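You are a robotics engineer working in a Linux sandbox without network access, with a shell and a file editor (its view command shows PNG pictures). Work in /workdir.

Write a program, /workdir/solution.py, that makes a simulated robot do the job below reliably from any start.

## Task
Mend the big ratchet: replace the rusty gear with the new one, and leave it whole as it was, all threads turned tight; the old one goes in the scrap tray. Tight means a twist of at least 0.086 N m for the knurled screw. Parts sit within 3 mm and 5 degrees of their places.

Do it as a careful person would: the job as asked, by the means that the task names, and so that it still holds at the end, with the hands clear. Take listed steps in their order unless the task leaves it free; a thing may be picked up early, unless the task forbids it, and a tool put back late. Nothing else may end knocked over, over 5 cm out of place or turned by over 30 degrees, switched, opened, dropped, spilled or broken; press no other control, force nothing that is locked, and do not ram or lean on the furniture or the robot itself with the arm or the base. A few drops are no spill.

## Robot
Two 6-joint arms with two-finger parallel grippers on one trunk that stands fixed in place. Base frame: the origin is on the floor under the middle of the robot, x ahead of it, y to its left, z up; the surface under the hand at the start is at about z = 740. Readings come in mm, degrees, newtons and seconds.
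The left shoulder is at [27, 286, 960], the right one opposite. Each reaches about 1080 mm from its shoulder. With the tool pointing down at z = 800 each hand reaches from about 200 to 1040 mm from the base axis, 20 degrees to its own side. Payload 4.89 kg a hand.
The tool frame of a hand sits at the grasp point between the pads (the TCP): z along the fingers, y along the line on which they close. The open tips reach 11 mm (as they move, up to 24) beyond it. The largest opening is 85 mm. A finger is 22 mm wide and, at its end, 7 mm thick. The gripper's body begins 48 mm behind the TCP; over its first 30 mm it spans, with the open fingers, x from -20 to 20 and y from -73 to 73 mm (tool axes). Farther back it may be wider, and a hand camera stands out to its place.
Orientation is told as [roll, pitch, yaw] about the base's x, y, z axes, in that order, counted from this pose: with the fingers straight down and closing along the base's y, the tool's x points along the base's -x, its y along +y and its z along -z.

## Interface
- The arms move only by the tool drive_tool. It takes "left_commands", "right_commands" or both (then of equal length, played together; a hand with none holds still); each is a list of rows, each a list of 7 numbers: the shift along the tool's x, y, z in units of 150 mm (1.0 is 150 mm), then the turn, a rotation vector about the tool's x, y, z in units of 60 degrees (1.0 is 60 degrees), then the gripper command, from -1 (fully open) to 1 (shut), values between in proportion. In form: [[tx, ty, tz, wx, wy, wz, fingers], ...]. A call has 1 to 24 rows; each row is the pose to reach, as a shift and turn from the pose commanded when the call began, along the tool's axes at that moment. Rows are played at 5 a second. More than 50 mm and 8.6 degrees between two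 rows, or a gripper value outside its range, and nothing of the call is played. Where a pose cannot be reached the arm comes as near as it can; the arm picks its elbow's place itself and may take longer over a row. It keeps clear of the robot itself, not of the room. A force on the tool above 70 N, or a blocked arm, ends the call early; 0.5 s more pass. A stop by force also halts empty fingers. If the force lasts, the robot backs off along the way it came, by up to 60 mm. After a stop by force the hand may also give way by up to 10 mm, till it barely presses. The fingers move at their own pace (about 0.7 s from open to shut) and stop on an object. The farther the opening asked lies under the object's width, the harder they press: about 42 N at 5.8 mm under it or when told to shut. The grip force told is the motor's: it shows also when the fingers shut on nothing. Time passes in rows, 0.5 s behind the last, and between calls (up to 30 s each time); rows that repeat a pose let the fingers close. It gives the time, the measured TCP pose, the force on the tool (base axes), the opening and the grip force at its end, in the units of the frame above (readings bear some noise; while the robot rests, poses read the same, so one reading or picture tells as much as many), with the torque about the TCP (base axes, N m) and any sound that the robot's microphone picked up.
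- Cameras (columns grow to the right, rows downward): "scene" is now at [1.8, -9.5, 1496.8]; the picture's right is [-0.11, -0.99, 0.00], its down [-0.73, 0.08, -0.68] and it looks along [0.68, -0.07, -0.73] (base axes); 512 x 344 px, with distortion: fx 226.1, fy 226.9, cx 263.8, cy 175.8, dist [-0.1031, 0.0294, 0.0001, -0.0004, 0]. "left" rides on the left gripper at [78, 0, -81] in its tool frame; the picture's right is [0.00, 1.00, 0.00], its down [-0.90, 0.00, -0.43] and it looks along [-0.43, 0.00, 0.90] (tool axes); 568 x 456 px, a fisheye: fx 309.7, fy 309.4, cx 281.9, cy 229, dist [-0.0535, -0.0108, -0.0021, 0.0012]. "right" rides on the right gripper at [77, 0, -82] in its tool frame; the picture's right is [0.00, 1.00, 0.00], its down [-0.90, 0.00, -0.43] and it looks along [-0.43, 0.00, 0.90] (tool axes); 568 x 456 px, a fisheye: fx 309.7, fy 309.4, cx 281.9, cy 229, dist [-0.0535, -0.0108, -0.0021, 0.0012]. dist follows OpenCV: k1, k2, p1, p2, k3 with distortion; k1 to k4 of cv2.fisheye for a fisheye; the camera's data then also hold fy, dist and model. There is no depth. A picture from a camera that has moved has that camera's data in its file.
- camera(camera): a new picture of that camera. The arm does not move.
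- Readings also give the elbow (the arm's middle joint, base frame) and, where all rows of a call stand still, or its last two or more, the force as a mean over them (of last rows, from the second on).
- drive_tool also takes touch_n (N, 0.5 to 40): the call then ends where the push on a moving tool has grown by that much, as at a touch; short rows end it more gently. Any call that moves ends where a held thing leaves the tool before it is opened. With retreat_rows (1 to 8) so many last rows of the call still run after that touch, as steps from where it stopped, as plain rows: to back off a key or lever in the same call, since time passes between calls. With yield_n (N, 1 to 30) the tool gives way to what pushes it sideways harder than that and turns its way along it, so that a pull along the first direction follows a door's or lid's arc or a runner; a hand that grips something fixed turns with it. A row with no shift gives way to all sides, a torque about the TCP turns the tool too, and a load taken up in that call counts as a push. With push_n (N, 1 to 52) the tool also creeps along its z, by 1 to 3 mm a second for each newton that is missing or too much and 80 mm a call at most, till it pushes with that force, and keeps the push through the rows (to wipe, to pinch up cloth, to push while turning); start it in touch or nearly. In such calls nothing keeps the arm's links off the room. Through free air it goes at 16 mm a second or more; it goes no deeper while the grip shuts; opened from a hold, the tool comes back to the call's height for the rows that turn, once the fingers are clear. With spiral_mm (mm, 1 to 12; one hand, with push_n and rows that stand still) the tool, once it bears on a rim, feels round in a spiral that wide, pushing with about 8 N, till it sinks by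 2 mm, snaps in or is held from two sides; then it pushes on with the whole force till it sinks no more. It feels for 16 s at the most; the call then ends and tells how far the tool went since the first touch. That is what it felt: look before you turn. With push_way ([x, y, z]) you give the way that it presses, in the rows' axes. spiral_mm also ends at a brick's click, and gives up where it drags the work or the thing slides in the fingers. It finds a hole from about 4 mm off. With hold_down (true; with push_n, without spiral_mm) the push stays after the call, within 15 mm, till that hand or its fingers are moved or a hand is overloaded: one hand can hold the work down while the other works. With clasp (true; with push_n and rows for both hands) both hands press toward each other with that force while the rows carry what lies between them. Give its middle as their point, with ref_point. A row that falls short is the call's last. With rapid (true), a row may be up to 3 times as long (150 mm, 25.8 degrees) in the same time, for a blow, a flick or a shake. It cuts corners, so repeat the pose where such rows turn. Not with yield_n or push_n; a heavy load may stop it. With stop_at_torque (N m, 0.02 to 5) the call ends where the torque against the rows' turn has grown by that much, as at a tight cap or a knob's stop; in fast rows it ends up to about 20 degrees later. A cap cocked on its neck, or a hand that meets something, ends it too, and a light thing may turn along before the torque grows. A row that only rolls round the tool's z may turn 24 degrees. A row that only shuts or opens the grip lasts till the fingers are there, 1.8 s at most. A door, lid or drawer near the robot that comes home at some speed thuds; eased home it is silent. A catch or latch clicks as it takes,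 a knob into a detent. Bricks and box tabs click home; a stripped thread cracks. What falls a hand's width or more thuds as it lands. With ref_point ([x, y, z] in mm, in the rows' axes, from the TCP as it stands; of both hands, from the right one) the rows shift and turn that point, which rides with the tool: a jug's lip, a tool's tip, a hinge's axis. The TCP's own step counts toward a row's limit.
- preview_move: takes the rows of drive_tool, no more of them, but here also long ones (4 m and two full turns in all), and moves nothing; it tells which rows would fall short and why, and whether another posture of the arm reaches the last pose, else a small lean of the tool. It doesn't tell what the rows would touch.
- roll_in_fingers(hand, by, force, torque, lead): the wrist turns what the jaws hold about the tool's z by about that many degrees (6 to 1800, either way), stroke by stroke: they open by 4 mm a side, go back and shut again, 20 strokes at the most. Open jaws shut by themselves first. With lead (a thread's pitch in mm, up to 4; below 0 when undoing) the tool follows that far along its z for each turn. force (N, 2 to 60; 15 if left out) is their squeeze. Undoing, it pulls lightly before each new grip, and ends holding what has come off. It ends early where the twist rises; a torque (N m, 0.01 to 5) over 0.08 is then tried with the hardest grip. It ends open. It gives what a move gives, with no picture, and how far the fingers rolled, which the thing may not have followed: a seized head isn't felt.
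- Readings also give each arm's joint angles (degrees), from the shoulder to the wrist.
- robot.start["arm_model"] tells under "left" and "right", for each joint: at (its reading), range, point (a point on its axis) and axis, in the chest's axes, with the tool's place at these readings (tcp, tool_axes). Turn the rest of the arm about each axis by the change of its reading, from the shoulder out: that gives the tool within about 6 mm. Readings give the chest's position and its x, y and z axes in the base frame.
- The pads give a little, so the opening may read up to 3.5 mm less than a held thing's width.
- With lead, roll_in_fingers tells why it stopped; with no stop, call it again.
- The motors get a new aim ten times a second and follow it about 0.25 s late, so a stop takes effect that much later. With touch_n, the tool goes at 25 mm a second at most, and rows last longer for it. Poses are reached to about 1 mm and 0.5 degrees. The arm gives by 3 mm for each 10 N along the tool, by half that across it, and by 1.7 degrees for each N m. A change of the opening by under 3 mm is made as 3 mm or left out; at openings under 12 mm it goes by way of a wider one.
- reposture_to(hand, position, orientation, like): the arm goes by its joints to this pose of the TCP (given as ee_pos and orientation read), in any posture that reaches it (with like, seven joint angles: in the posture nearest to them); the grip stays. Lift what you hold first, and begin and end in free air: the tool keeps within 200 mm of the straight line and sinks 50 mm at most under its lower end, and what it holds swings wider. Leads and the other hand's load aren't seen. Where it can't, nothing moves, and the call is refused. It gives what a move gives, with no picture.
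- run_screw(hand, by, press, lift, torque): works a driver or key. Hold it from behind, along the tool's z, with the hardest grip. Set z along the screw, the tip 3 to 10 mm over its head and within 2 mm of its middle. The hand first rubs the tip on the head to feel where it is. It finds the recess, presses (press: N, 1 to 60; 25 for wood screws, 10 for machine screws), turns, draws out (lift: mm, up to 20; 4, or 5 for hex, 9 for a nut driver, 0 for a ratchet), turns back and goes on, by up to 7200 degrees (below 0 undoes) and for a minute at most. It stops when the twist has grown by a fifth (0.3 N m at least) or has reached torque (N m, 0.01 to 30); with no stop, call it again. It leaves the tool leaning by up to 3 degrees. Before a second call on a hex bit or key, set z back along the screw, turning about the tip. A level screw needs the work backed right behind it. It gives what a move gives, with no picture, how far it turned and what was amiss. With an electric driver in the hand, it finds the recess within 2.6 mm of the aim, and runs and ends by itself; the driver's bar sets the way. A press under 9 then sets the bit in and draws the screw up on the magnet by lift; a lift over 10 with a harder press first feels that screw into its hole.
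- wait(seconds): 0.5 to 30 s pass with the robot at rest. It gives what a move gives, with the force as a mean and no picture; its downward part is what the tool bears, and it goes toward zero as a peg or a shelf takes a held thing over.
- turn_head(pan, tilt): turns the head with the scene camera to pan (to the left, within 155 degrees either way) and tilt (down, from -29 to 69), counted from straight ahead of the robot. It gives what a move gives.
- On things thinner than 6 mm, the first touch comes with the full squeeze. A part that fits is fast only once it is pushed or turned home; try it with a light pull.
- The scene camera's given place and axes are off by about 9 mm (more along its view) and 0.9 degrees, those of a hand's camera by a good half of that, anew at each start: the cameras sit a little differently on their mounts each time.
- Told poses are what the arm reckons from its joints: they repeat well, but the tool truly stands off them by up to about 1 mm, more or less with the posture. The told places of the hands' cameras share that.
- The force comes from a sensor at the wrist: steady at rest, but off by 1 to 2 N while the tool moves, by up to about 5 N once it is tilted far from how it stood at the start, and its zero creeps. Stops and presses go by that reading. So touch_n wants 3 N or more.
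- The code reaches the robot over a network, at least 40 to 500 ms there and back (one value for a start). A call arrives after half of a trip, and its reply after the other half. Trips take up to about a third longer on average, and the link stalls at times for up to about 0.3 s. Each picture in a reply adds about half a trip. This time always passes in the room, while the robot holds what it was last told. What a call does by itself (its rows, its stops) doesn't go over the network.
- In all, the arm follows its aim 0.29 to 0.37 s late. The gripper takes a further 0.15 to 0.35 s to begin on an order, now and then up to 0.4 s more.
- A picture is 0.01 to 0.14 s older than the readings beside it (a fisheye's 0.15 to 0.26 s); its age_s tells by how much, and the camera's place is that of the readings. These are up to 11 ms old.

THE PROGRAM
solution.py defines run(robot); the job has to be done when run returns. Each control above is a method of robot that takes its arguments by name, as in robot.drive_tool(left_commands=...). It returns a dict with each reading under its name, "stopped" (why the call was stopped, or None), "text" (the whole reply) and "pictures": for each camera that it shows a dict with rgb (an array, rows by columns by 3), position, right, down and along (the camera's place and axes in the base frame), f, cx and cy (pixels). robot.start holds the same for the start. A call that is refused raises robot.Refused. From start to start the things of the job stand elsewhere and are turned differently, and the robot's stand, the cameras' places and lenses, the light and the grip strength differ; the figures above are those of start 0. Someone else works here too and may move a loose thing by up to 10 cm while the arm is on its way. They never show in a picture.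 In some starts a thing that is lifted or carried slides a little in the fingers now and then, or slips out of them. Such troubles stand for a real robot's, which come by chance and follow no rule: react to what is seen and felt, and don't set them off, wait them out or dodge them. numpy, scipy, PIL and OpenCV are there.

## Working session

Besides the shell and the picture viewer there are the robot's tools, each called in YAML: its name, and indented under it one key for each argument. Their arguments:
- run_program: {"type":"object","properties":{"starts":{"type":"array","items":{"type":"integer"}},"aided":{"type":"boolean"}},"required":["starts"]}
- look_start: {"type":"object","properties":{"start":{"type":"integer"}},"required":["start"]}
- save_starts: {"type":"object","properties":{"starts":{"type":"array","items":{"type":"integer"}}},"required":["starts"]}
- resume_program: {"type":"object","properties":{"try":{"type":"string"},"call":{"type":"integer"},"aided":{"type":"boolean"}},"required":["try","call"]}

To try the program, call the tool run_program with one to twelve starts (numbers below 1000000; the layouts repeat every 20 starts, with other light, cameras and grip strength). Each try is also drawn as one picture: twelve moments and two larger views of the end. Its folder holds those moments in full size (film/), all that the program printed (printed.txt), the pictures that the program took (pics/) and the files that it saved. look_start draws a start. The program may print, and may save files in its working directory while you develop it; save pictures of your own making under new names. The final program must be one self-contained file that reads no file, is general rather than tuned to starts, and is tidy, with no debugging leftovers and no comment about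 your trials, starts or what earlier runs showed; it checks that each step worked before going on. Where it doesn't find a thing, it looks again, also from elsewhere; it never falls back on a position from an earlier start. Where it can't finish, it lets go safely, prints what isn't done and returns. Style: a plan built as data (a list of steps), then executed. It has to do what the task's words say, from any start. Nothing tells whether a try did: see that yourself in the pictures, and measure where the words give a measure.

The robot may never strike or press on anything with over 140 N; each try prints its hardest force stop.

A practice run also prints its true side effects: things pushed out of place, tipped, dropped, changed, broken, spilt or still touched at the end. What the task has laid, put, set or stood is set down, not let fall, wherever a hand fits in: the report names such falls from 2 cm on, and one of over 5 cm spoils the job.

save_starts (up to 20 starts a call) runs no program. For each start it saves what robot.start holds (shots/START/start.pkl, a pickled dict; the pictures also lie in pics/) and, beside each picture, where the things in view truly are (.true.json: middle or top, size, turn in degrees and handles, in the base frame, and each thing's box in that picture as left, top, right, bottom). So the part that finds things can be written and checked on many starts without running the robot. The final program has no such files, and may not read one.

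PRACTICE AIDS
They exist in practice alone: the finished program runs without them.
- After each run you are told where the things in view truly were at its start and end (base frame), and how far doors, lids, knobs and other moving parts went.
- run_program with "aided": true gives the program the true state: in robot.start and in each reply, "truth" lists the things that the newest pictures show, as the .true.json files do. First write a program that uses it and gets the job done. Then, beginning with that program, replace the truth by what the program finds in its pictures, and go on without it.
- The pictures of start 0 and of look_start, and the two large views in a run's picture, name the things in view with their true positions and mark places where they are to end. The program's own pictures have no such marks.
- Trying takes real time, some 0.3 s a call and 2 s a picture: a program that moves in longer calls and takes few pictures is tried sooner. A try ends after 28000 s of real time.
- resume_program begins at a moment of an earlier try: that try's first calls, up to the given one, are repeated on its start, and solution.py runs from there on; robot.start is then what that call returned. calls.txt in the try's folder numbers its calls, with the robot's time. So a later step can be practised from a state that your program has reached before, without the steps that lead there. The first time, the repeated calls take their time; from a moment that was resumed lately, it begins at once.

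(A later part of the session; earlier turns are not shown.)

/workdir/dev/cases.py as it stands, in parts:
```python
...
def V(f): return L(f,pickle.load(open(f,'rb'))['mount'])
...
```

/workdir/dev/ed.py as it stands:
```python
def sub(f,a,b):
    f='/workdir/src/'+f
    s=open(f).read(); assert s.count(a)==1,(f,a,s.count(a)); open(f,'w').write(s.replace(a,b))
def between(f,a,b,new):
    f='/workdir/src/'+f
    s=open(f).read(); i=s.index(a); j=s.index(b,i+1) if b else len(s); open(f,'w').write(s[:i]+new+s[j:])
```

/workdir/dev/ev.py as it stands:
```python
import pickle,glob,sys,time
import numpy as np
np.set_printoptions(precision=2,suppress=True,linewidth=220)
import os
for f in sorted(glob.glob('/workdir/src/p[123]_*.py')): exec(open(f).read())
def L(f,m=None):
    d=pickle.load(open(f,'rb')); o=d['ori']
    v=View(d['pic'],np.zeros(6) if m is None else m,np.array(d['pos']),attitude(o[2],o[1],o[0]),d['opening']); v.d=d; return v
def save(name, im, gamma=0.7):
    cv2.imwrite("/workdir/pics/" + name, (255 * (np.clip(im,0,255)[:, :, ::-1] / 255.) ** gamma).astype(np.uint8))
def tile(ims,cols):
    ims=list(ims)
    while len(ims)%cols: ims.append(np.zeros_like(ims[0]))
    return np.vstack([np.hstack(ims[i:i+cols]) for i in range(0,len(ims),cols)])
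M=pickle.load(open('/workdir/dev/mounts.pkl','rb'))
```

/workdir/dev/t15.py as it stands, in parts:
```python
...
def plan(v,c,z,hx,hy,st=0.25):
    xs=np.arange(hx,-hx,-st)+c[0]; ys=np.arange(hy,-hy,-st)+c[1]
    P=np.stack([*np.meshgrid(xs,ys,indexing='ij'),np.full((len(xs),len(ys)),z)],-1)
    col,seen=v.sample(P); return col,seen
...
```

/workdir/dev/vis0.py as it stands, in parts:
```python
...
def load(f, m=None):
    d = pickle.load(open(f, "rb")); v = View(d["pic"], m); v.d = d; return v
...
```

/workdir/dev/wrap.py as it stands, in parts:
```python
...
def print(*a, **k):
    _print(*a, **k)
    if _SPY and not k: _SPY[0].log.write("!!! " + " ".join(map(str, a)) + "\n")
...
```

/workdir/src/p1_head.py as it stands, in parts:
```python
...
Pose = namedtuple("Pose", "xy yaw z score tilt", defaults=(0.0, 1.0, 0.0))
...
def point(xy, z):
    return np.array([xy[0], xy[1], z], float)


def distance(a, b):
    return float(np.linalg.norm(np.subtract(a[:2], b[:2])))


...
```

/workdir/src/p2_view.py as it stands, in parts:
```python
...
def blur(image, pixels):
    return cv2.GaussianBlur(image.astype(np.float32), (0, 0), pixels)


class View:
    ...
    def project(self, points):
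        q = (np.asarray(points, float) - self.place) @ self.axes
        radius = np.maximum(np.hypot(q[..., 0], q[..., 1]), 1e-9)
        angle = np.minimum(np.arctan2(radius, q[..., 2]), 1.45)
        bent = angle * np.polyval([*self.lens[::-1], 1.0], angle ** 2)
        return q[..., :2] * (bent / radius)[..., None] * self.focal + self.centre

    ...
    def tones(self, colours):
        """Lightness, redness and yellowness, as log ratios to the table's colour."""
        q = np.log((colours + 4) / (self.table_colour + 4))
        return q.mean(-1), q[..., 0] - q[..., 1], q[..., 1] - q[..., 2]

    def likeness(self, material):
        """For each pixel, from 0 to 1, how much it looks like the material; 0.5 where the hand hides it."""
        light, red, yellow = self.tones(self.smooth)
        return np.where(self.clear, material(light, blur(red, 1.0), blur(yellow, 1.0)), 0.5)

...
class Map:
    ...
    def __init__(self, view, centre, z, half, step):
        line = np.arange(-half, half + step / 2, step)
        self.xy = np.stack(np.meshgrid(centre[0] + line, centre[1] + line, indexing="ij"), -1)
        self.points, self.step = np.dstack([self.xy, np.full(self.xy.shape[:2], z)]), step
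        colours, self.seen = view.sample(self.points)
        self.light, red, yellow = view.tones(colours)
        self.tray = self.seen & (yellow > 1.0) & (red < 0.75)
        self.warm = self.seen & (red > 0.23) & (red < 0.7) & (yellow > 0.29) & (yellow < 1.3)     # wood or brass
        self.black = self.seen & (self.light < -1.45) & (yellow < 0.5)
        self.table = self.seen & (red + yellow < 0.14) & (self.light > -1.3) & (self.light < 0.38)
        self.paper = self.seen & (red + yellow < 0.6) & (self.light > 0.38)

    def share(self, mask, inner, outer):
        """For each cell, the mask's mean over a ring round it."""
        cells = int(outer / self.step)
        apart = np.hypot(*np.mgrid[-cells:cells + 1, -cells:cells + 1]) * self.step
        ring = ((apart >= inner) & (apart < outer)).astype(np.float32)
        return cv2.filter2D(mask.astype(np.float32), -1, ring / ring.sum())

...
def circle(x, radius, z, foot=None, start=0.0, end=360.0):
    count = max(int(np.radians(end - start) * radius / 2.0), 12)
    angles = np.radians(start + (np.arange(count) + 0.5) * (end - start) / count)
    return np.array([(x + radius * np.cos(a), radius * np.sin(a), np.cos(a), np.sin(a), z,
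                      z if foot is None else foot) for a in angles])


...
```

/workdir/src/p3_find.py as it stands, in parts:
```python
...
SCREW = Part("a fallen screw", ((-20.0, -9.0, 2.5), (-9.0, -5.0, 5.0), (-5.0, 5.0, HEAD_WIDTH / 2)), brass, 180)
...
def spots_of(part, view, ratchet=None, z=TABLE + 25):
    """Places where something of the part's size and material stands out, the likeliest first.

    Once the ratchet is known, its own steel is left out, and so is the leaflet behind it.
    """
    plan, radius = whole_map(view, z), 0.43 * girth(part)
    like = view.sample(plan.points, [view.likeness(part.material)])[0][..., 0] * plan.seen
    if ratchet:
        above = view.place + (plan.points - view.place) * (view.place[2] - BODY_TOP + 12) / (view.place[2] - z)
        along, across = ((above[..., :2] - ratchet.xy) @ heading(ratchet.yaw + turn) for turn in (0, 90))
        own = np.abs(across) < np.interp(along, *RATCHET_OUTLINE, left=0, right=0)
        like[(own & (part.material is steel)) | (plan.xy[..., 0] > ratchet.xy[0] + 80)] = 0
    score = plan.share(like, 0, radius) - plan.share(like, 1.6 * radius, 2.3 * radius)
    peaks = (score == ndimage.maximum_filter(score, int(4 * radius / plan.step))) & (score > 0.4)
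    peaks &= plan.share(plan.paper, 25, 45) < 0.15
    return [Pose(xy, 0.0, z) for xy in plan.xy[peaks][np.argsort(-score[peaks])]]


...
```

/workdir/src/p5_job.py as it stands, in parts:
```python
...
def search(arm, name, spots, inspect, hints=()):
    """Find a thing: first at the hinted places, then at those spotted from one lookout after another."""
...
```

run_program:
  starts: [40,41,42,44,46,47]
  aided: true

```text
start 40: the program ran to its end; ended at 1297 s after 906 calls; force stops 0; side effects: none; picture: runs/026_start40/film.png
truly, at the start (base frame, mm): new gear middle [573.0, -103.0, 771.0], turned -9.0 degrees; ratchet cover middle [730.0, -127.0, 797.0], turned -90.0 degrees; knurled screw middle [730.0, -143.0, 796.0], turned -90.0 degrees; knurled screw middle [730.0, -180.0, 796.0], turned -90.0 degrees; rusty gear middle [730.0, -90.0, 794.0], turned -90.0 degrees; scrap top [678.0, 71.0, 744.0], turned -66.0 degrees; screw block middle [615.0, -340.0, 750.0], turned -90.0 degrees; scrap tray middle [678.0, 71.0, 756.0], turned -66.0 degrees; gear block middle [605.0, -220.0, 746.0], turned -90.0 degrees
truly, at the end (base frame, mm): new gear middle [730.0, -90.0, 795.0], turned 6.0 degrees; ratchet cover middle [730.0, -126.0, 797.0], turned -89.0 degrees; knurled screw middle [730.0, -143.0, 801.0], turned 82.0 degrees; knurled screw middle [726.0, -182.0, 801.0], turned 1.0 degrees; rusty gear middle [676.0, 72.0, 775.0], turned -90.0 degrees; scrap top [678.0, 71.0, 744.0], turned -66.0 degrees; gear block middle [594.0, -230.0, 746.0], turned -90.0 degrees; screw block middle [615.0, -340.0, 750.0], turned -90.0 degrees; scrap tray middle [678.0, 71.0, 756.0], turned -66.0 degrees; leaflet middle [951.0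, -106.0, 873.0], turned -102.0 degrees
arming off 23
DROP of width 38.6 at [730.6 -89.4 859.6]
Trying to take off the cover: it slipped out of the fingers
Trying to take off the cover: it slipped out of the fingers
Trying to gather the screws: a fallen screw cannot be taken where it lies
Trying to gather the screws: a fallen screw cannot be taken where it lies
Trying to gather the screws: a fallen screw cannot be taken where it lies
arming old 34
DROP of width 19.0 at [729.6 -90.1 868.5]
Trying to put the rusty gear in the scrap tray: it slipped out of the fingers
arming new 26
DROP of width 19.0 at [ 573.6 -103.4  867.6]
Trying to fit the new gear: it slipped out of the fingers
Trying to start the outer screw: a fallen screw cannot be taken where it lies
Trying to start the outer screw: a fallen screw cannot be taken where it lies
Trying to start the outer screw: a fallen screw cannot be taken where it lies
Trying to start the outer screw: a fallen screw cannot be taken where it lies
Trying to start the outer screw: a fallen screw cannot be taken where it lies
Trying to start the outer screw: a fallen screw cannot be taken where it lies
Not done: start the outer screw; tighten the outer screw; tighten the inner screw; square up the new gear; look the ratchet over
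calls 906

start 41: the program ran to its end; ended at 339 s after 203 calls; force stops 0; side effects: none; picture: runs/026_start41/film.png
truly, at the start (base frame, mm): new gear middle [755.0, -177.0, 771.0], turned 87.0 degrees; ratchet cover middle [680.0, -77.0, 797.0], turned -90.0 degrees; knurled screw middle [680.0, -93.0, 796.0], turned -90.0 degrees; knurled screw middle [680.0, -130.0, 796.0], turned -90.0 degrees; rusty gear middle [680.0, -40.0, 794.0], turned -90.0 degrees; scrap top [654.0, 181.0, 744.0], turned -104.0 degrees; scrap tray middle [654.0, 181.0, 756.0], turned -104.0 degrees; screw block middle [565.0, -290.0, 750.0], turned -90.0 degrees; gear block middle [555.0, -170.0, 746.0], turned -90.0 degrees; leaflet middle [920.0, -123.0, 873.0], turned -96.0 degrees
truly, at the end (base frame, mm): new gear middle [755.0, -177.0, 771.0], turned 87.0 degrees; ratchet cover middle [680.0, -117.0, 801.0], turned -90.0 degrees; knurled screw middle [680.0, -132.0, 798.0], turned 18.0 degrees; knurled screw middle [679.0, -173.0, 796.0], turned 14.0 degrees; rusty gear middle [680.0, -39.0, 794.0], turned -90.0 degrees; scrap top [654.0, 181.0, 744.0], turned -104.0 degrees; gear block middle [555.0, -170.0, 746.0], turned -90.0 degrees; leaflet middle [920.0, -123.0, 873.0], turned -96.0 degrees; screw block middle [565.0, -290.0, 750.0], turned -90.0 degrees; scrap tray middle [654.0, 181.0, 756.0], turned -104.0 degrees
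arming off 82
DROP of width 38.6 at [ 679.9 -109.3  861.5]
Trying to take off the cover: it slipped out of the fingers
Trying to take off the cover: the fingers closed to 0.0 mm where 38.6 mm were due
Trying to take off the cover: the fingers met something on their way down
Trying to take off the cover: the fingers met something on their way down
Trying to take off the cover: the fingers met something on their way down
Trying to take off the cover: the fingers met something on their way down
Not done: take off the cover; calibrate the left camera; arm; put the rusty gear in the scrap tray; arm; fit the new gear; put on the cover; start the inner screw; start the outer screw; tighten the outer screw; tighten the inner screw; square up the new gear; look the ratchet over
calls 203

start 42: the program ran to its end; ended at 832 s after 501 calls; force stops 3, the hardest at 70 N; side effects: none; picture: runs/026_start42/film.png
truly, at the start (base frame, mm): new gear middle [518.0, -77.0, 771.0], turned -72.0 degrees; ratchet cover middle [730.0, -27.0, 797.0], turned -90.0 degrees; knurled screw middle [730.0, -43.0, 796.0], turned -90.0 degrees; knurled screw middle [730.0, -80.0, 796.0], turned -90.0 degrees; rusty gear middle [730.0, 10.0, 794.0], turned -90.0 degrees; scrap top [823.0, 171.0, 744.0], turned -110.0 degrees; screw block middle [615.0, -240.0, 750.0], turned -90.0 degrees; gear block middle [605.0, -120.0, 746.0], turned -90.0 degrees; scrap tray middle [823.0, 171.0, 756.0], turned -110.0 degrees
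truly, at the end (base frame, mm): new gear middle [597.0, -29.0, 771.0], turned -82.0 degrees; ratchet cover middle [730.0, -119.0, 800.0], turned -90.0 degrees; knurled screw middle [730.0, -135.0, 800.0], turned 24.0 degrees; knurled screw middle [729.0, -172.0, 802.0], turned 22.0 degrees; rusty gear middle [824.0, 176.0, 775.0], turned -90.0 degrees; scrap top [823.0, 171.0, 744.0], turned -110.0 degrees; scrap tray middle [823.0, 171.0, 756.0], turned -110.0 degrees; gear block middle [605.0, -120.0, 746.0], turned -90.0 degrees; leaflet middle [947.0, -164.0, 873.0], turned -78.0 degrees; screw block middle [615.0, -240.0, 750.0], turned -90.0 degrees
arming off 35
DROP of width 38.6 at [730.3  11.  861.9]
Trying to take off the cover: it slipped out of the fingers
arming old 194
DROP of width 19.0 at [823.5 172.8 869.5]
Trying to put the rusty gear in the scrap tray: it slipped out of the fingers
arming new 139
DROP of width 19.0 at [613.3 -19.1 868.1]
Trying to fit the new gear: it slipped out of the fingers
Trying to fit the new gear: the new gear cannot be taken where it lies
Trying to fit the new gear: the new gear cannot be taken where it lies
Trying to fit the new gear: the new gear cannot be taken where it lies
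Trying to fit the new gear: the new gear cannot be taken where it lies
Trying to fit the new gear: the new gear cannot be taken where it lies
Not done: fit the new gear; put on the cover; start the inner screw; start the outer screw; tighten the outer screw; tighten the inner screw; square up the new gear; look the ratchet over
calls 501

start 44: the program ran to its end; ended at 381 s after 208 calls; force stops 0; side effects: none; picture: runs/026_start44/film.png
truly, at the start (base frame, mm): new gear middle [579.0, -32.0, 771.0], turned 129.0 degrees; ratchet cover middle [680.0, -77.0, 797.0], turned -90.0 degrees; knurled screw middle [680.0, -93.0, 796.0], turned -90.0 degrees; knurled screw middle [680.0, -130.0, 796.0], turned -90.0 degrees; rusty gear middle [680.0, -40.0, 794.0], turned -90.0 degrees; scrap top [698.0, 127.0, 744.0], turned -92.0 degrees; scrap tray middle [698.0, 127.0, 756.0], turned -92.0 degrees; screw block middle [565.0, -290.0, 750.0], turned -90.0 degrees; gear block middle [555.0, -170.0, 746.0], turned -90.0 degrees; leaflet middle [921.0, -196.0, 873.0], turned -90.0 degrees
truly, at the end (base frame, mm): new gear middle [579.0, -32.0, 771.0], turned 129.0 degrees; ratchet cover middle [680.0, -122.0, 797.0], turned -90.0 degrees; knurled screw middle [681.0, -186.0, 808.0], turned 3.0 degrees; knurled screw middle [676.0, -212.0, 806.0], turned -127.0 degrees; rusty gear middle [680.0, -40.0, 795.0], turned -89.0 degrees; scrap top [698.0, 127.0, 744.0], turned -92.0 degrees; gear block middle [555.0, -170.0, 746.0], turned -90.0 degrees; scrap tray middle [698.0, 127.0, 756.0], turned -92.0 degrees; leaflet middle [921.0, -196.0, 873.0], turned -90.0 degrees; screw block middle [565.0, -290.0, 750.0], turned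 -90.0 degrees
arming off 86
DROP of width 38.6 at [ 679.6 -110.2  860.6]
Trying to take off the cover: it slipped out of the fingers
Trying to take off the cover: the fingers met something on their way down
Trying to take off the cover: the fingers met something on their way down
Trying to take off the cover: the fingers met something on their way down
Trying to take off the cover: the fingers met something on their way down
Trying to take off the cover: the fingers met something on their way down
Not done: take off the cover; calibrate the left camera; arm; put the rusty gear in the scrap tray; arm; fit the new gear; put on the cover; start the inner screw; start the outer screw; tighten the outer screw; tighten the inner screw; square up the new gear; look the ratchet over
calls 208

start 46: the program ran to its end; ended at 763 s after 467 calls; force stops 0; side effects: none; picture: runs/026_start46/film.png
truly, at the start (base frame, mm): new gear middle [709.0, -50.0, 771.0], turned -128.0 degrees; ratchet cover middle [630.0, 73.0, 797.0], turned -90.0 degrees; knurled screw middle [630.0, 57.0, 796.0], turned -90.0 degrees; knurled screw middle [630.0, 20.0, 796.0], turned -90.0 degrees; rusty gear middle [630.0, 110.0, 794.0], turned -90.0 degrees; scrap top [642.0, 264.0, 744.0], turned -94.0 degrees; screw block middle [515.0, -140.0, 750.0], turned -90.0 degrees; gear block middle [505.0, -20.0, 746.0], turned -90.0 degrees; scrap tray middle [642.0, 264.0, 756.0], turned -94.0 degrees; leaflet middle [879.0, 30.0, 873.0], turned -92.0 degrees
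truly, at the end (base frame, mm): new gear middle [630.0, 110.0, 794.0], turned -91.0 degrees; ratchet cover middle [629.0, 73.0, 797.0], turned -90.0 degrees; knurled screw middle [630.0, 57.0, 796.0], turned -165.0 degrees; knurled screw middle [630.0, 20.0, 796.0], turned -147.0 degrees; rusty gear middle [643.0, 265.0, 775.0], turned -90.0 degrees; scrap top [642.0, 264.0, 744.0], turned -94.0 degrees; scrap tray middle [642.0, 264.0, 756.0], turned -94.0 degrees; screw block middle [515.0, -140.0, 750.0], turned -90.0 degrees
arming off 38
DROP of width 38.6 at [630.5 110.9 860.7]
Trying to take off the cover: it slipped out of the fingers
arming old 34
DROP of width 19.0 at [630.1 110.5 867.9]
Trying to put the rusty gear in the scrap tray: it slipped out of the fingers
arming new 29
DROP of width 19.0 at [709.  -50.  869.1]
Trying to fit the new gear: it slipped out of the fingers
The ratchet is mended, and the rusty gear is in the scrap tray.
calls 467

start 47: the program ran to its end; ended at 932 s after 600 calls; force stops 0; side effects: none; picture: runs/026_start47/film.png
truly, at the start (base frame, mm): new gear middle [516.0, 37.0, 771.0], turned -81.0 degrees; ratchet cover middle [630.0, 23.0, 797.0], turned -90.0 degrees; knurled screw middle [630.0, 7.0, 796.0], turned -90.0 degrees; knurled screw middle [630.0, -30.0, 796.0], turned -90.0 degrees; rusty gear middle [630.0, 60.0, 794.0], turned -90.0 degrees; scrap top [576.0, 247.0, 744.0], turned -65.0 degrees; scrap tray middle [576.0, 247.0, 756.0], turned -65.0 degrees; screw block middle [515.0, -190.0, 750.0], turned -90.0 degrees; gear block middle [505.0, -70.0, 746.0], turned -90.0 degrees; leaflet middle [808.0, 13.0, 873.0], turned -93.0 degrees
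truly, at the end (base frame, mm): new gear middle [516.0, 37.0, 771.0], turned -81.0 degrees; ratchet cover middle [630.0, -71.0, 800.0], turned -90.0 degrees; knurled screw middle [630.0, -87.0, 800.0], turned 5.0 degrees; knurled screw middle [693.0, -117.0, 747.0], turned 166.0 degrees; rusty gear middle [671.0, 207.0, 759.0], turned -24.0 degrees; scrap top [573.0, 256.0, 744.0], turned -65.0 degrees; scrap tray middle [573.0, 256.0, 756.0], turned -65.0 degrees; leaflet middle [808.0, 13.0, 873.0], turned -93.0 degrees; gear block middle [505.0, -70.0, 746.0], turned -90.0 degrees; screw block middle [515.0, -190.0, 750.0], turned -90.0 degrees
arming off 53
DROP of width 38.6 at [630.2  13.8 861.5]
Trying to take off the cover: it slipped out of the fingers
Trying to take off the cover: the fingers closed to 50.1 mm where 38.6 mm were due
Trying to take off the cover: the fingers closed to 49.6 mm where 38.6 mm were due
Trying to take off the cover: the fingers closed to 49.6 mm where 38.6 mm were due
Trying to gather the screws: a fallen screw cannot be taken where it lies
Trying to gather the screws: a fallen screw cannot be taken where it lies
Trying to gather the screws: a fallen screw cannot be taken where it lies
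arming old 120
DROP of width 19.0 at [599.  166.5 868.9]
Trying to put the rusty gear in the scrap tray: it slipped out of the fingers
Trying to put the rusty gear in the scrap tray: the fingers closed to 0.0 mm where 19.0 mm were due
Trying to put the rusty gear in the scrap tray: the fingers closed to 0.0 mm where 19.0 mm were due
Trying to put the rusty gear in the scrap tray: the fingers closed to 0.0 mm where 19.0 mm were due
Trying to put the rusty gear in the scrap tray: the fingers closed to 0.0 mm where 19.0 mm were due
Trying to put the rusty gear in the scrap tray: the fingers closed to 0.0 mm where 19.0 mm were due
Not done: put the rusty gear in the scrap tray; arm; fit the new gear; put on the cover; start the inner screw; start the outer screw; tighten the outer screw; tighten the inner screw; square up the new gear; look the ratchet over
calls 600
```

```bash
cd /workdir && cat > dev/lg.py <<'E'
import sys,re,glob
d=glob.glob('/workdir/runs/%s*'%sys.argv[1])[0]; a,b=int(sys.argv[2]),int(sys.argv[3]); n=0
pat=sys.argv[4] if len(sys.argv)>4 else None
for l in open(d+'/log.txt'):
    m=re.match(r'(\d+) ',l)
    if m: n=int(m.group(1))
    if a<=n<=b and (re.search(pat,l) if pat else not re.search(r'fit find_(cover|block)|>rise r|>rise l',l) and not (re.search(r'>(peer|survey|set_grip|inspect_part|inspect_cover) [rl] \d',l) and '] [' not in l and '  [' not in l and 'take>' not in l)):
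        l=l.rstrip().replace(', ',',').replace("'",'').replace('the force on the tool changed by as much as was asked; the comm','TOUCH').replace('ght hand): ','').replace('t hand): ','')
        l=re.sub(r'\d? ?\((ri|lef)\w* ?force on the tool changed[a-z ;]*','TOUCH ',l); l=re.sub(r'TOUCH[a-z ]*','TOUCH ',l)
        l=re.sub(r'^(\d+) \S+ (\w+>)*(\w+>\w+)',r'\1 \3',l); l=re.sub(r' T-?[\d.]+ op',' op',l); l=re.sub(r'(\d)\.\d(?=[,\]].* op)',lambda m:m.group(0),l)
        l=re.sub(r'o\[([^,]*),([^,]*),([^\]]*)\]',lambda m:'o%.0f,%.0f,%.0f'%tuple(map(float,m.groups())),l)
        l=re.sub(r'F\[([^,]*),([^,]*),([^\]]*)\]',lambda m:'F%.0f,%.0f,%.0f'%tuple(map(float,m.groups())),l)
        if ' camera ' in l: l=re.sub(r' F\S+ op\S+','',l)
        if 'fit_part' in l: l=re.sub(r'\[(ratchet cover|rusty gear|new gear)[^\]]*\]','',l) if 'screw:' in l else re.sub(r'\[(ratchet cover|screw)[^\]]*\]','',l)
        print(l[:220])
E
python3 dev/lg.py 026_start41 143 175; echo; python3 dev/lg.py 026_start44 143 170
```

```text
144 inspect_cover>peer r camera p[715.8,-92.8,875.3] o-1,15,0
      fit inspect_cover n151: 688.31 -45.04 yaw -88.64 z 790.0 score 0.17
147 look_at_cover>inspect_cover r camera p[679.2,-129.1,880.4] o0,0,-1
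      fit fit_in_space n151: 680.66 -76.47 yaw -90.99 z 815.3 score 0.37
149 take_off_cover>carry_cover r 2 p[680.7,-84.6,880.0] o16,0,-1 F0,0,1 op52.0/0.1
150 carry_cover>reach_down r 1 p[680.8,-84.0,867.1] o16,-0,-1 F-0,0,2 op52.0/0.0
151 carry_cover>reach_down r 6{touch_n: 8.0} p[680.6,-84.3,842.4] o16,-0,-1 F0,0,2 op52.4/0.3
152 take>set_grip r 1 p[680.7,-84.4,841.3] o16,0,-1 F0,-0,1 op0.0/27.7  [cover 680 -117 801 y-90 t8] [screw1 680 -135 800 y16 t31] [screw2 679 -173 796 y15 t32]
153 carry_cover>take r 3 p[680.7,-84.4,841.2] o16,0,-1 F0,-0,1 op0.0/27.3
!!! Trying to take off the cover: the fingers closed to 0.0 mm where 38.6 mm were due
159 inspect_cover>peer r camera p[714.5,-129.3,874.5] o-0,15,-0
      fit inspect_cover n151: 680.91 -76.79 yaw -90.95 z 815.3 score 0.24
162 look_at_cover>inspect_cover r camera p[681.5,-130.4,865.1] o0,0,-0
      fit fit_in_space n151: 681.10 -77.97 yaw -90.17 z 798.6 score 0.40
164 take_off_cover>carry_cover r 2 p[680.1,-81.7,865.4] o8,0,-0 F0,-0,1 op52.0/0.0
165 carry_cover>reach_down r 1 p[681.5,-81.7,851.2] o8,0,-0 F-0,0,1 op52.0/0.0
166 carry_cover>reach_down r 6{touch_n: 8.0} p[681.2,-82.0,841.9] o8,0,0 F-0,-0,3 op52.0/0.5 TOUCH [screw1 680 -135 800 y17 t31]
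!!! Trying to take off the cover: the fingers met something on their way down
171 inspect_cover>peer r camera p[716.3,-130.6,875.7] o0,15,0
      fit inspect_cover n151: 680.98 -78.47 yaw -90.27 z 798.6 score 0.39
174 look_at_cover>inspect_cover r camera p[681.4,-130.9,864.9] o-0,0,-0
      fit fit_in_space n151: 680.85 -78.29 yaw -90.10 z 798.6 score 0.41
      fit fit_in_space n151: 680.85 -78.29 yaw -90.10 z 798.6 score 0.41

143 take>set_grip r 1 p[679.5,-38.9,817.8] o-0,0,0 F-0,-0,1 op38.4/38.7  [cover 680 -76 797 y-90 t0] [screw1 680 -93 802 y3 t0] [screw2 680 -130 802 y115 t0] [rusty gear 680 -40 795 y-90 t0]
144 carry_cover>lift r 3{touch_n: 12.0} p[679.2,-39.5,827.7] o0,0,-0 F0,-1,-3 op38.4/37.0  [cover 680 -76 807 y-90 t0] [screw1 680 -93 806 y3 t0] [screw2 680 -130 806 y115 t0]
145 take_off_cover>carry_cover r 8 p[679.6,-110.2,860.6] o-0,0,-0 F0,1,0 op45.1/0.0  [cover 680 -122 797 y-90 t0] [screw1 681 -186 808 y3 t180] [screw2 676 -212 806 y-127 t180]
!!! DROP of width 38.6 at [ 679.6 -110.2  860.6]
!!! Trying to take off the cover: it slipped out of the fingers
152 inspect_cover>peer r camera p[715.1,-93.1,875.7] o0,15,0
      fit inspect_cover n151: 688.44 -40.79 yaw -90.55 z 790.0 score 0.18
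155 look_at_cover>inspect_cover r camera p[679.0,-138.0,859.5] o-0,0,0
      fit fit_in_space n151: 679.93 -84.94 yaw -90.26 z 789.5 score 0.38
      fit fit_in_space n151: 679.78 -84.71 yaw -90.26 z 790.0 score 0.38
157 take_off_cover>carry_cover r 2 p[680.2,-84.9,859.2] o-0,-0,-1 F0,-1,0 op52.1/0.1
158 carry_cover>reach_down r 1 p[680.8,-85.0,843.4] o0,-0,0 F0,-1,1 op52.1/0.0
159 carry_cover>reach_down r 6{touch_n: 8.0} p[680.7,-85.1,840.3] o0,-0,-0 F-0,0,2 op52.1/0.2 TOUCH [rusty gear 680 -40 794 y-90 t0]
!!! Trying to take off the cover: the fingers met something on their way down
164 inspect_cover>peer r camera p[714.0,-138.4,874.2] o0,15,-0
      fit inspect_cover n151: 679.90 -84.84 yaw -90.16 z 790.0 score 0.36
167 look_at_cover>inspect_cover r camera p[680.3,-138.2,859.5] o0,-0,0
      fit fit_in_space n151: 680.05 -84.62 yaw -90.26 z 789.3 score 0.40
      fit fit_in_space n151: 679.83 -84.70 yaw -90.26 z 790.0 score 0.40
169 take_off_cover>carry_cover r 2 p[679.9,-85.2,859.4] o0,0,-0 F-0,-1,1 op52.1/0.0
170 carry_cover>reach_down r 1 p[680.0,-85.1,842.8] o0,0,-0 F0,0,1 op52.1/0.0
```

```bash
cd /workdir && grep -n "DROP" runs/026_start42/log.txt; python3 dev/lg.py 026_start42 280 400 | awk '/DROP of width 19.0 at .613/ {p=1} p' | head -70
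```

```text
154:!!! DROP of width 38.6 at [730.3  11.  861.9]
238:!!! DROP of width 19.0 at [823.5 172.8 869.5]
266:!!! DROP of width 19.0 at [613.3 -19.1 868.1]
```

```bash
cd /workdir && python3 dev/lg.py 026_start42 240 330 | head -75
```

```text
241 look_for>inspect_part r camera p[518.7,-78.6,860.3] o0,0,50
      fit fit_in_space n76: 518.27 -76.18 yaw 18.05 z 803.3 score 0.54
      fit fit_in_space n76: 518.35 -76.18 yaw 18.05 z 803.0 score 0.54
243 take_gear>grip_square r 4 p[518.5,-76.7,838.0] o-0,0,18 F-1,0,0 op40.3/0.0
245 take_gear>grip_square r camera p[518.5,-76.8,838.0] o-0,0,18
      fit grip_square n76: 518.42 -75.96 yaw 18.40 z 803.0 score 0.53
246 grip_square>reach_down r 1 p[518.5,-75.5,832.9] o0,-0,18 F-1,-0,0 op40.3/0.1
247 grip_square>reach_down r 6{touch_n: 8.0} p[518.7,-76.7,807.7] o0,-0,18 F-1,0,0 op40.3/0.1
248 grip_square>reach_down r 1 p[518.7,-75.5,808.0] o0,-0,18 F-1,0,-0 op40.3/0.0
249 take>set_grip r 1 p[518.7,-75.6,808.1] o0,-0,18 F-1,-0,0 op18.9/40.0  [new gear 518 -76 772 y-72 t1]
250 fit_new_gear>take_gear r 2 p[518.2,-75.5,818.1] o0,-0,18 F-0,0,-4 op18.9/39.8  [new gear 518 -76 782 y-72 t1]
251 414.2 fit_new_gear r 9 p[613.3,-19.1,868.1] o0,0,6 F-1,-0,-0 op25.1/0.0  [new gear 594 -40 773 y-80 t21]
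!!! DROP of width 19.0 at [613.3 -19.1 868.1]
!!! Trying to fit the new gear: it slipped out of the fingers
253 let_go>set_grip r 1 p[613.2,-19.1,868.1] o0,0,6 F-1,-0,-0 op37.2/0.1  [new gear 597 -29 771 y-82 t0]
258 inspect_part>peer r camera p[552.8,-75.2,885.4] o0,15,0
261 look_for>inspect_part r camera p[518.6,-76.3,860.4] o0,0,-50
264 look_for>inspect_part r camera p[518.7,-76.4,860.0] o-0,0,50
      fit fit_in_space n76: 529.60 -85.87 yaw -47.63 z 822.6 score 0.19
      fit_part the new gear: 563.4 -59.0 806.4 yaw 74 tilt 117 score 0.52 | [new gear 597 -29 771 y-82 t0]    [rusty gear 824 176 775 y-90 t0]
268 inspect_part>peer r camera p[765.2,10.6,885.4] o0,9,0
271 look_for>inspect_part r camera p[729.7,10.9,859.0] o0,0,-50
274 look_for>inspect_part r camera p[730.8,10.5,860.2] o-0,0,50
      fit fit_in_space n76: 736.24 1.29 yaw 29.59 z 822.7 score 0.32
      fit fit_in_space n76: 736.24 3.84 yaw 35.27 z 826.0 score 0.30
      fit_part the new gear: 746.2 15.8 778.3 yaw -95 tilt 58 score 0.92 | [new gear 597 -29 771 y-82 t0]    [rusty gear 824 176 775 y-90 t0]
277 clearing>survey r camera p[479.6,-50.5,999.1] o0,8,0
279 right_part>pick_up r 13 p[744.0,-1.4,835.3] o0,0,85 F-1,0,-0 op49.3/0.1
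280 pick_up>reach_down r 1 p[744.9,-1.6,829.9] o-0,0,85 F-1,0,-0 op49.3/0.0
281 pick_up>reach_down r 6{touch_n: 8.0} p[745.1,-1.2,811.1] o0,0,85 F-2,0,1 op49.6/0.2 TOUCH 
284 right_part>pick_up r 12 p[744.6,7.4,829.3] o-0,0,-5 F-0,0,-0 op81.2/0.0
285 pick_up>reach_down r 1 p[745.6,7.2,823.9] o-0,-0,-5 F-1,0,-0 op81.2/0.1
286 pick_up>reach_down r 5{touch_n: 8.0} p[746.2,7.0,801.9] o-0,-0,-5 F-2,-0,7 op82.2/2.8
287 pick_up>reach_down r 1 p[746.0,5.7,801.3] o-0,-1,-5 F-0,-2,11 op82.8/5.7
288 take>set_grip r 1 p[746.0,5.3,813.6] o0,-1,-6 F-9,-10,35 op0.0/28.4
289 pick_up>take r 3 p[746.0,5.3,813.6] o0,-1,-6 F-9,-10,34 op0.0/28.2
293 right_part>pick_up r 7 p[749.8,1.9,831.6] o0,0,-55 F-1,0,-0 op69.8/0.1
294 pick_up>reach_down r 1 p[750.9,2.9,826.6] o0,-0,-55 F-1,0,-0 op69.8/0.0
295 pick_up>reach_down r 6{touch_n: 8.0} p[749.8,2.5,806.5] o-0,0,-55 F-1,-0,1 op69.8/1.2 TOUCH 
298 right_part>pick_up r 13 p[741.1,4.3,832.4] o0,0,45 F-1,0,0 op69.8/0.0
299 pick_up>reach_down r 1 p[740.0,3.1,827.4] o0,0,44 F-1,0,-0 op69.8/0.0
300 pick_up>reach_down r 6{touch_n: 8.0} p[740.1,3.4,806.0] o0,0,45 F-2,-1,7 op70.1/2.6
301 pick_up>reach_down r 1 p[740.2,3.5,806.4] o0,0,45 F-5,0,15 op68.8/5.8
302 take>set_grip r 1 p[746.9,-2.1,814.1] o-2,0,45 F-3,0,4 op0.0/31.6  (rithe force on the tool passed its limit at 70 N (the reading
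!!! Trying to fit the new gear: the new gear cannot be taken where it lies
308 inspect_part>peer r camera p[553.0,-76.5,885.1] o0,15,-0
311 look_for>inspect_part r camera p[519.2,-77.0,860.3] o0,-0,-50
314 look_for>inspect_part r camera p[518.4,-75.8,860.5] o0,0,50
      fit fit_in_space n76: 530.16 -88.12 yaw -41.72 z 824.4 score 0.19
      fit_part the new gear: 570.2 -44.7 795.0 yaw -134 tilt 47 score 0.65 | [new gear 597 -29 771 y-82 t0]    [rusty gear 824 176 775 y-90 t0]
318 inspect_part>peer r camera p[764.4,10.8,885.1] o0,9,0
321 look_for>inspect_part r camera p[730.4,10.7,860.6] o0,0,-50
324 look_for>inspect_part r camera p[730.3,10.5,859.9] o0,0,50
      fit fit_in_space n76: 737.74 -1.96 yaw 17.16 z 818.9 score 0.31
      fit_part the new gear: 746.5 15.5 777.9 yaw -96 tilt 57 score 0.91 | [new gear 597 -29 771 y-82 t0]    [rusty gear 824 176 775 y-90 t0]
327 clearing>survey r camera p[480.6,-48.4,1000.8] o0,8,0
329 right_part>pick_up r 13 p[746.0,-1.7,835.4] o-0,0,84 F-1,0,0 op49.3/0.0
330 pick_up>reach_down r 1 p[744.8,-2.0,829.8] o0,-0,84 F-1,1,0 op49.3/0.1
```

```bash
cd /workdir && python3 dev/lg.py 026_start47 143 300 | cut -c1-200 | grep -v "reach_down r 1 \|take r 3\|fit fit_in\|fit inspect_cover" | head -90
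```

```text
144 inspect_cover>peer r camera p[665.2,8.1,874.7] o0,15,0
147 look_at_cover>inspect_cover r camera p[629.7,-4.8,880.9] o0,0,0
149 take_off_cover>carry_cover r 3 p[631.2,37.1,881.2] o16,-0,-1 F0,-0,0 op52.1/0.0
151 carry_cover>reach_down r 5{touch_n: 8.0} p[631.2,37.4,845.3] o16,0,-1 F0,-0,2 op52.1/0.4  [cover 631 4 815 y-90 t21] [screw1 631 -12 809 y6 t21]
152 take>set_grip r 1 p[630.8,37.6,846.0] o16,0,-1 F0,-1,3 op50.1/42.5  [cover 631 3 815 y-90 t21] [screw1 631 -13 809 y5 t21]
!!! Trying to take off the cover: the fingers closed to 50.1 mm where 38.6 mm were due
159 inspect_cover>peer r camera p[666.1,-7.8,874.8] o-0,15,-0
162 look_at_cover>inspect_cover r camera p[631.5,-10.4,888.2] o0,0,-1
164 take_off_cover>carry_cover r 3 p[632.4,34.7,889.3] o16,0,-1 F-0,-0,1 op52.1/0.1
166 carry_cover>reach_down r 5{touch_n: 8.0} p[632.0,34.4,844.7] o16,0,-2 F0,-1,0 op52.1/0.7  [cover 631 1 815 y-91 t20] [screw1 631 -15 808 y5 t20]
167 take>set_grip r 1 p[632.2,34.6,845.3] o16,0,-2 F0,-1,0 op49.6/41.6  [cover 631 0 814 y-91 t20] [screw1 631 -16 808 y5 t20]
!!! Trying to take off the cover: the fingers closed to 49.6 mm where 38.6 mm were due
174 inspect_cover>peer r camera p[665.2,-12.1,875.7] o0,15,0
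177 look_at_cover>inspect_cover r camera p[630.4,-8.4,880.3] o0,0,-1
179 take_off_cover>carry_cover r 3 p[631.4,31.7,880.3] o16,0,-2 F0,-1,0 op52.1/0.1
181 carry_cover>reach_down r 5{touch_n: 8.0} p[632.9,31.1,845.7] o16,0,-2 F0,-0,1 op52.1/0.1  [cover 631 -2 814 y-91 t20] [screw1 631 -18 808 y5 t20]
183 take>set_grip r 1 p[631.9,30.8,844.9] o16,0,-2 F0,-1,3 op49.6/42.2  [cover 631 -4 814 y-91 t20] [screw1 630 -20 808 y5 t20]
!!! Trying to take off the cover: the fingers closed to 49.6 mm where 38.6 mm were due
190 inspect_cover>peer r camera p[665.6,-14.0,874.2] o0,15,-0
193 look_at_cover>inspect_cover r camera p[630.8,-18.6,898.9] o-0,0,-2
195 take_off_cover>carry_cover r 3 p[631.2,23.6,899.4] o22,-0,0 F1,-0,0 op52.1/0.0
197 carry_cover>reach_down r 6{touch_n: 8.0} p[630.9,23.6,844.7] o22,0,-0 F0,-1,3 op52.1/0.1  [screw1 630 -20 807 y5 t20]
199 take>set_grip r 1 p[632.0,22.5,845.6] o21,0,-0 F-2,-3,11 op38.9/41.8  [cover 632 -5 814 y-91 t19] [screw1 631 -20 807 y5 t19] [rusty gear 630 61 795 y-90 t0]
200 carry_cover>lift r 3{touch_n: 12.0} p[631.7,23.0,850.3] o23,0,-0 F0,-1,-3 op38.9/41.9  [cover 631 -3 817 y-91 t21] [screw1 631 -19 811 y5 t21] [rusty gear 630 60 794 y-90 t0]
201 take_off_cover>carry_cover r 7 p[631.2,-33.7,834.7] o0,-0,0 F0,-0,-2 op38.9/42.4  [cover 631 -71 814 y-90 t1] [screw1 631 -87 814 y5 t1]
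202 carry_cover>set_in r 12{touch_n: 5.0} p[630.1,-33.2,819.6] o-1,-0,0 F-0,-0,-2 op38.9/42.4 TOUCH [cover 630 -71 800 y-90 t3] [screw1 630 -87 800 y5 t3]
208 inspect_cover>peer r camera p[666.4,-85.8,875.6] o0,15,0
211 look_at_cover>inspect_cover r camera p[630.7,-88.5,861.2] o0,0,0
215 heads_in_cover>peer r camera p[665.6,-105.8,875.7] o-0,14,-0
      fit find_head n26: 629.96 -87.03 yaw 0.00 z 812.5 score 0.48
      fit find_head n26: 630.18 -127.63 yaw 0.00 z 812.5 score 0.28
218 look_at>peer r camera p[543.4,-193.3,875.3] o-0,15,0
      fit find_head n26: 518.52 -165.53 yaw 0.00 z 774.0 score 0.17
      fit find_head n26: 517.10 -215.45 yaw 0.00 z 774.0 score 0.17
221 look_for>survey r camera p[590.2,-61.0,1000.8] o0,8,-0
224 inspect_part>peer r camera p[720.9,-106.8,885.0] o0,15,0
227 inspect_part>peer r camera p[680.5,-92.0,885.2] o0,15,-0
230 look_for>inspect_part r camera p[655.7,-99.7,859.5] o0,0,-50
233 look_for>inspect_part r camera p[655.6,-99.6,860.1] o0,0,50
      fit_part a fallen screw: 656.3 -100.1 783.7 yaw -15 tilt 172 score 0.83 |   [screw1 630 -87 800 y5 t3] [screw2 693 -117 747 y166 t67] 
237 inspect_part>peer r camera p[690.5,-220.7,885.7] o0,15,-0
240 inspect_part>peer r camera p[540.5,-69.9,884.4] o0,15,-0
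243 look_for>inspect_part r camera p[504.9,-70.4,860.2] o0,-0,-50
246 look_for>inspect_part r camera p[504.9,-70.3,860.4] o0,0,50
      fit_part a fallen screw: 501.3 -69.7 761.4 yaw 171 tilt 54 score 1.15 |   [screw1 630 -87 800 y5 t3] [screw2 693 -117 747 y166 t67] 
249 clearing>survey r camera p[479.8,-1.3,999.5] o-0,8,0
251 right_part>pick_up r 7 p[502.2,-68.8,820.6] o-0,0,-9 F-0,0,-0 op30.0/0.1
253 pick_up>reach_down r 5{touch_n: 8.0} p[501.2,-70.0,779.0] o-0,0,-9 F0,-0,0 op30.0/0.0
254 take>set_grip r 1 p[501.2,-70.0,779.0] o-0,0,-9 F-0,-0,0 op0.0/33.2
259 right_part>pick_up r 12 p[502.2,-69.9,820.0] o0,-0,81 F0,-0,-0 op31.9/0.0
261 pick_up>reach_down r 5{touch_n: 8.0} p[502.3,-69.9,779.0] o0,-0,81 F0,-0,0 op31.9/0.0
262 take>set_grip r 1 p[502.3,-69.9,779.0] o0,-0,81 F-0,-0,0 op0.0/35.2
267 right_part>pick_up r 7 p[501.4,-69.9,820.2] o0,-0,31 F-0,0,-0 op32.8/0.0
269 pick_up>reach_down r 6{touch_n: 8.0} p[501.5,-69.5,779.2] o0,-0,31 F-0,-0,0 op32.8/0.0
270 take>set_grip r 1 p[501.5,-69.5,779.1] o0,-0,31 F-1,-0,0 op0.0/34.9
275 right_part>pick_up r 10 p[502.3,-69.5,820.0] o0,-0,-49 F0,-0,0 op32.8/0.0
277 pick_up>reach_down r 5{touch_n: 8.0} p[501.5,-70.0,779.3] o0,-0,-49 F0,0,0 op32.8/0.0
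278 take>set_grip r 1 p[501.5,-70.1,779.2] o0,-0,-49 F0,-0,0 op0.0/34.4
!!! Trying to gather the screws: a fallen screw cannot be taken where it lies
285 heads_in_cover>peer r camera p[666.0,-105.6,875.6] o0,15,0
      fit find_head n26: 629.81 -87.11 yaw 0.00 z 812.5 score 0.49
      fit find_head n26: 630.18 -127.63 yaw 0.00 z 812.5 score 0.28
288 look_at>peer r camera p[550.6,-190.2,874.7] o-0,15,0
      fit find_head n26: 518.50 -164.79 yaw 0.00 z 774.0 score 0.16
      fit find_head n26: 517.39 -215.46 yaw 0.00 z 774.0 score 0.17
291 look_for>survey r camera p[589.9,-59.5,1000.8] o0,8,0
294 inspect_part>peer r camera p[719.4,-108.5,884.3] o-0,15,-0
297 inspect_part>peer r camera p[680.2,-91.4,885.2] o0,15,-0
300 look_for>inspect_part r camera p[656.2,-98.7,860.1] o0,0,-50
```

```bash
cd /workdir/dev && cat > t5.py <<'E'
from cases import *
# t5.py run material n n n
d=glob.glob('../runs/%s*'%sys.argv[1])[0]; ims=[]
for n in sys.argv[3:]:
    v=V(d+'/v%03d.pkl'%int(n)); ims+=[v.rgb[::-1,::-1],np.dstack([v.likeness(eval(sys.argv[2]))*255]*3)[::-1,::-1]]
save('m.png',tile(ims,2))
E
python3 t5.py 026_start47 brass 224 240
```

```text
(no output)
```

View /workdir/pics/m.png

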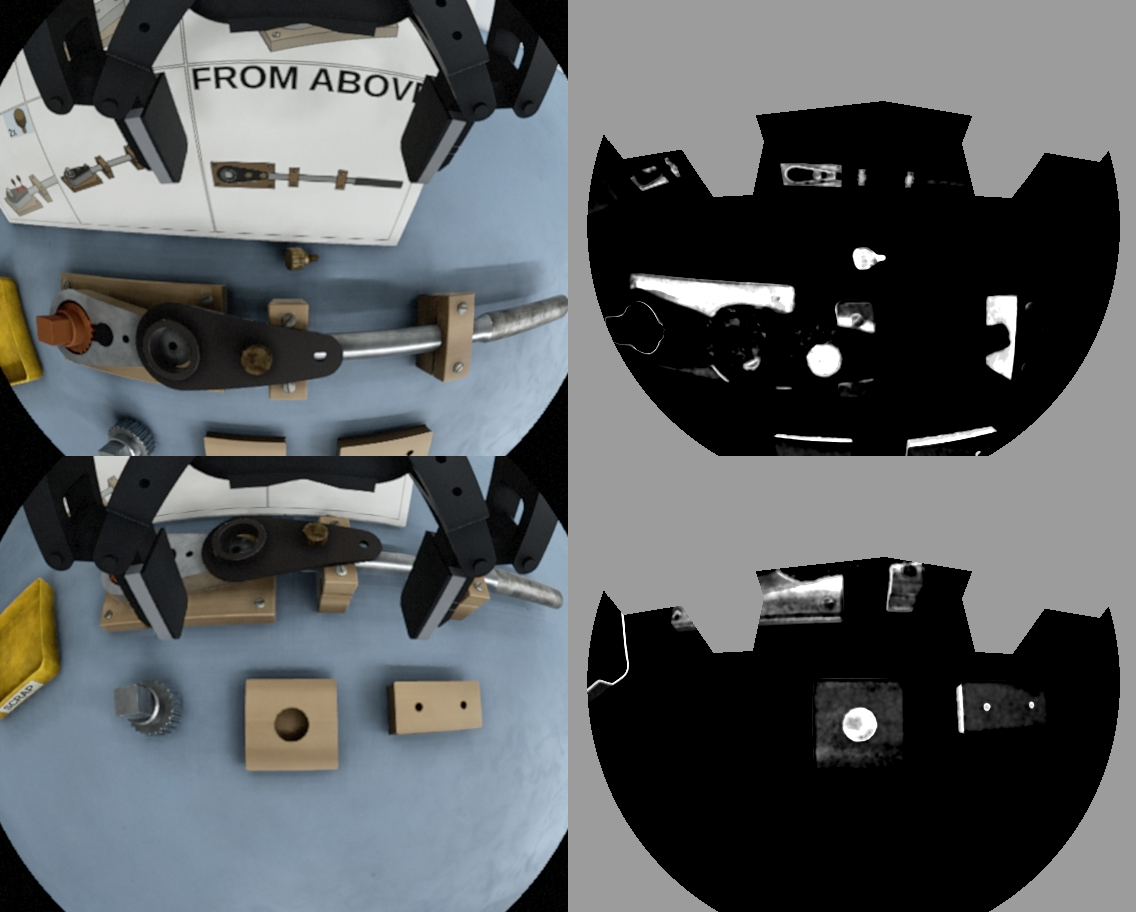

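```bash
cd /workdir && cat > /tmp/e6.py <<'E'
import sys; sys.path.insert(0,'/workdir/dev')
from ed import *
sub('p3_find.py','''    peaks &= plan.share(plan.paper, 25, 45) < 0.15
''','')
sub('p2_view.py','''        self.paper = self.seen & (red + yellow < 0.6) & (self.light > 0.38)
''','')
sub('p3_find.py','    if ratchet:\n        above','    if part.material is not rust:\n        above')
sub('p3_find.py','    Once the ratchet is known, its own steel is left out, and so is the leaflet behind it.','    Steel and brass are not looked for on the leaflet behind the ratchet, nor steel on the ratchet itself.')
E
python3 /tmp/e6.py; cd dev; cat > t6.py <<'E'
from cases import *
fs=sorted(glob.glob('/workdir/runs/02[0-6]_*/v*.pkl')); rows=[]
for f in fs:
    d=pickle.load(open(f,'rb')); kn=d['known']
    if 'peer' in d['where'] and d['pos'][2]<900 and 'screw2' in kn and 'gear block' in kn and ('_survey' in d['where'] or 'inspect_part' in d['where'] or 'gather' in d['where']):
        v=V(f); G=Pose(np.array(kn['gear block'][:2])+(125,130),-90.)
        l,r,y=v.tones(v.smooth); like=v.likeness(brass); R,C=np.indices(l.shape)
        sh=np.exp(l/2); tex=np.abs(sh-blur(sh,2.0))/sh
        for s in spots_of(SCREW,v,G):
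            if distance(s.xy,v.place)>110: continue
            c=v.project(point(s.xy,s.z)); true=min(np.linalg.norm(v.project(np.array(kn[k][:3]))-c) for k in('screw1','screw2'))<18
            m=(np.hypot(C-c[0],R-c[1])<9)&(like>.5)
            if m.sum()<30: continue
            rows.append((true,np.median(l[m]),np.median(r[m]),np.median(y[m]),np.median(tex[m]),np.std(l[m])))
rows=np.array(rows); pickle.dump(rows,open('brass.pkl','wb')); print(rows[:,0].sum(),len(rows))
im=np.full((500,1200,3),255,np.uint8)
for t,l,r,y,tex,sd in rows:
    col=(220,0,0) if t else (0,0,255)
    cv2.circle(im,(int(r*600-50),int(550-y*500)),2,col,-1); cv2.circle(im,(400+int((y-r)*700+100),int(-l*170)),2,col,-1); cv2.circle(im,(800+int((y-r)*700+100),int(480-tex*4000)),2,col,-1)
save('m.png',im,1)
E
python3 t6.py
```

```text
134.0 523
```

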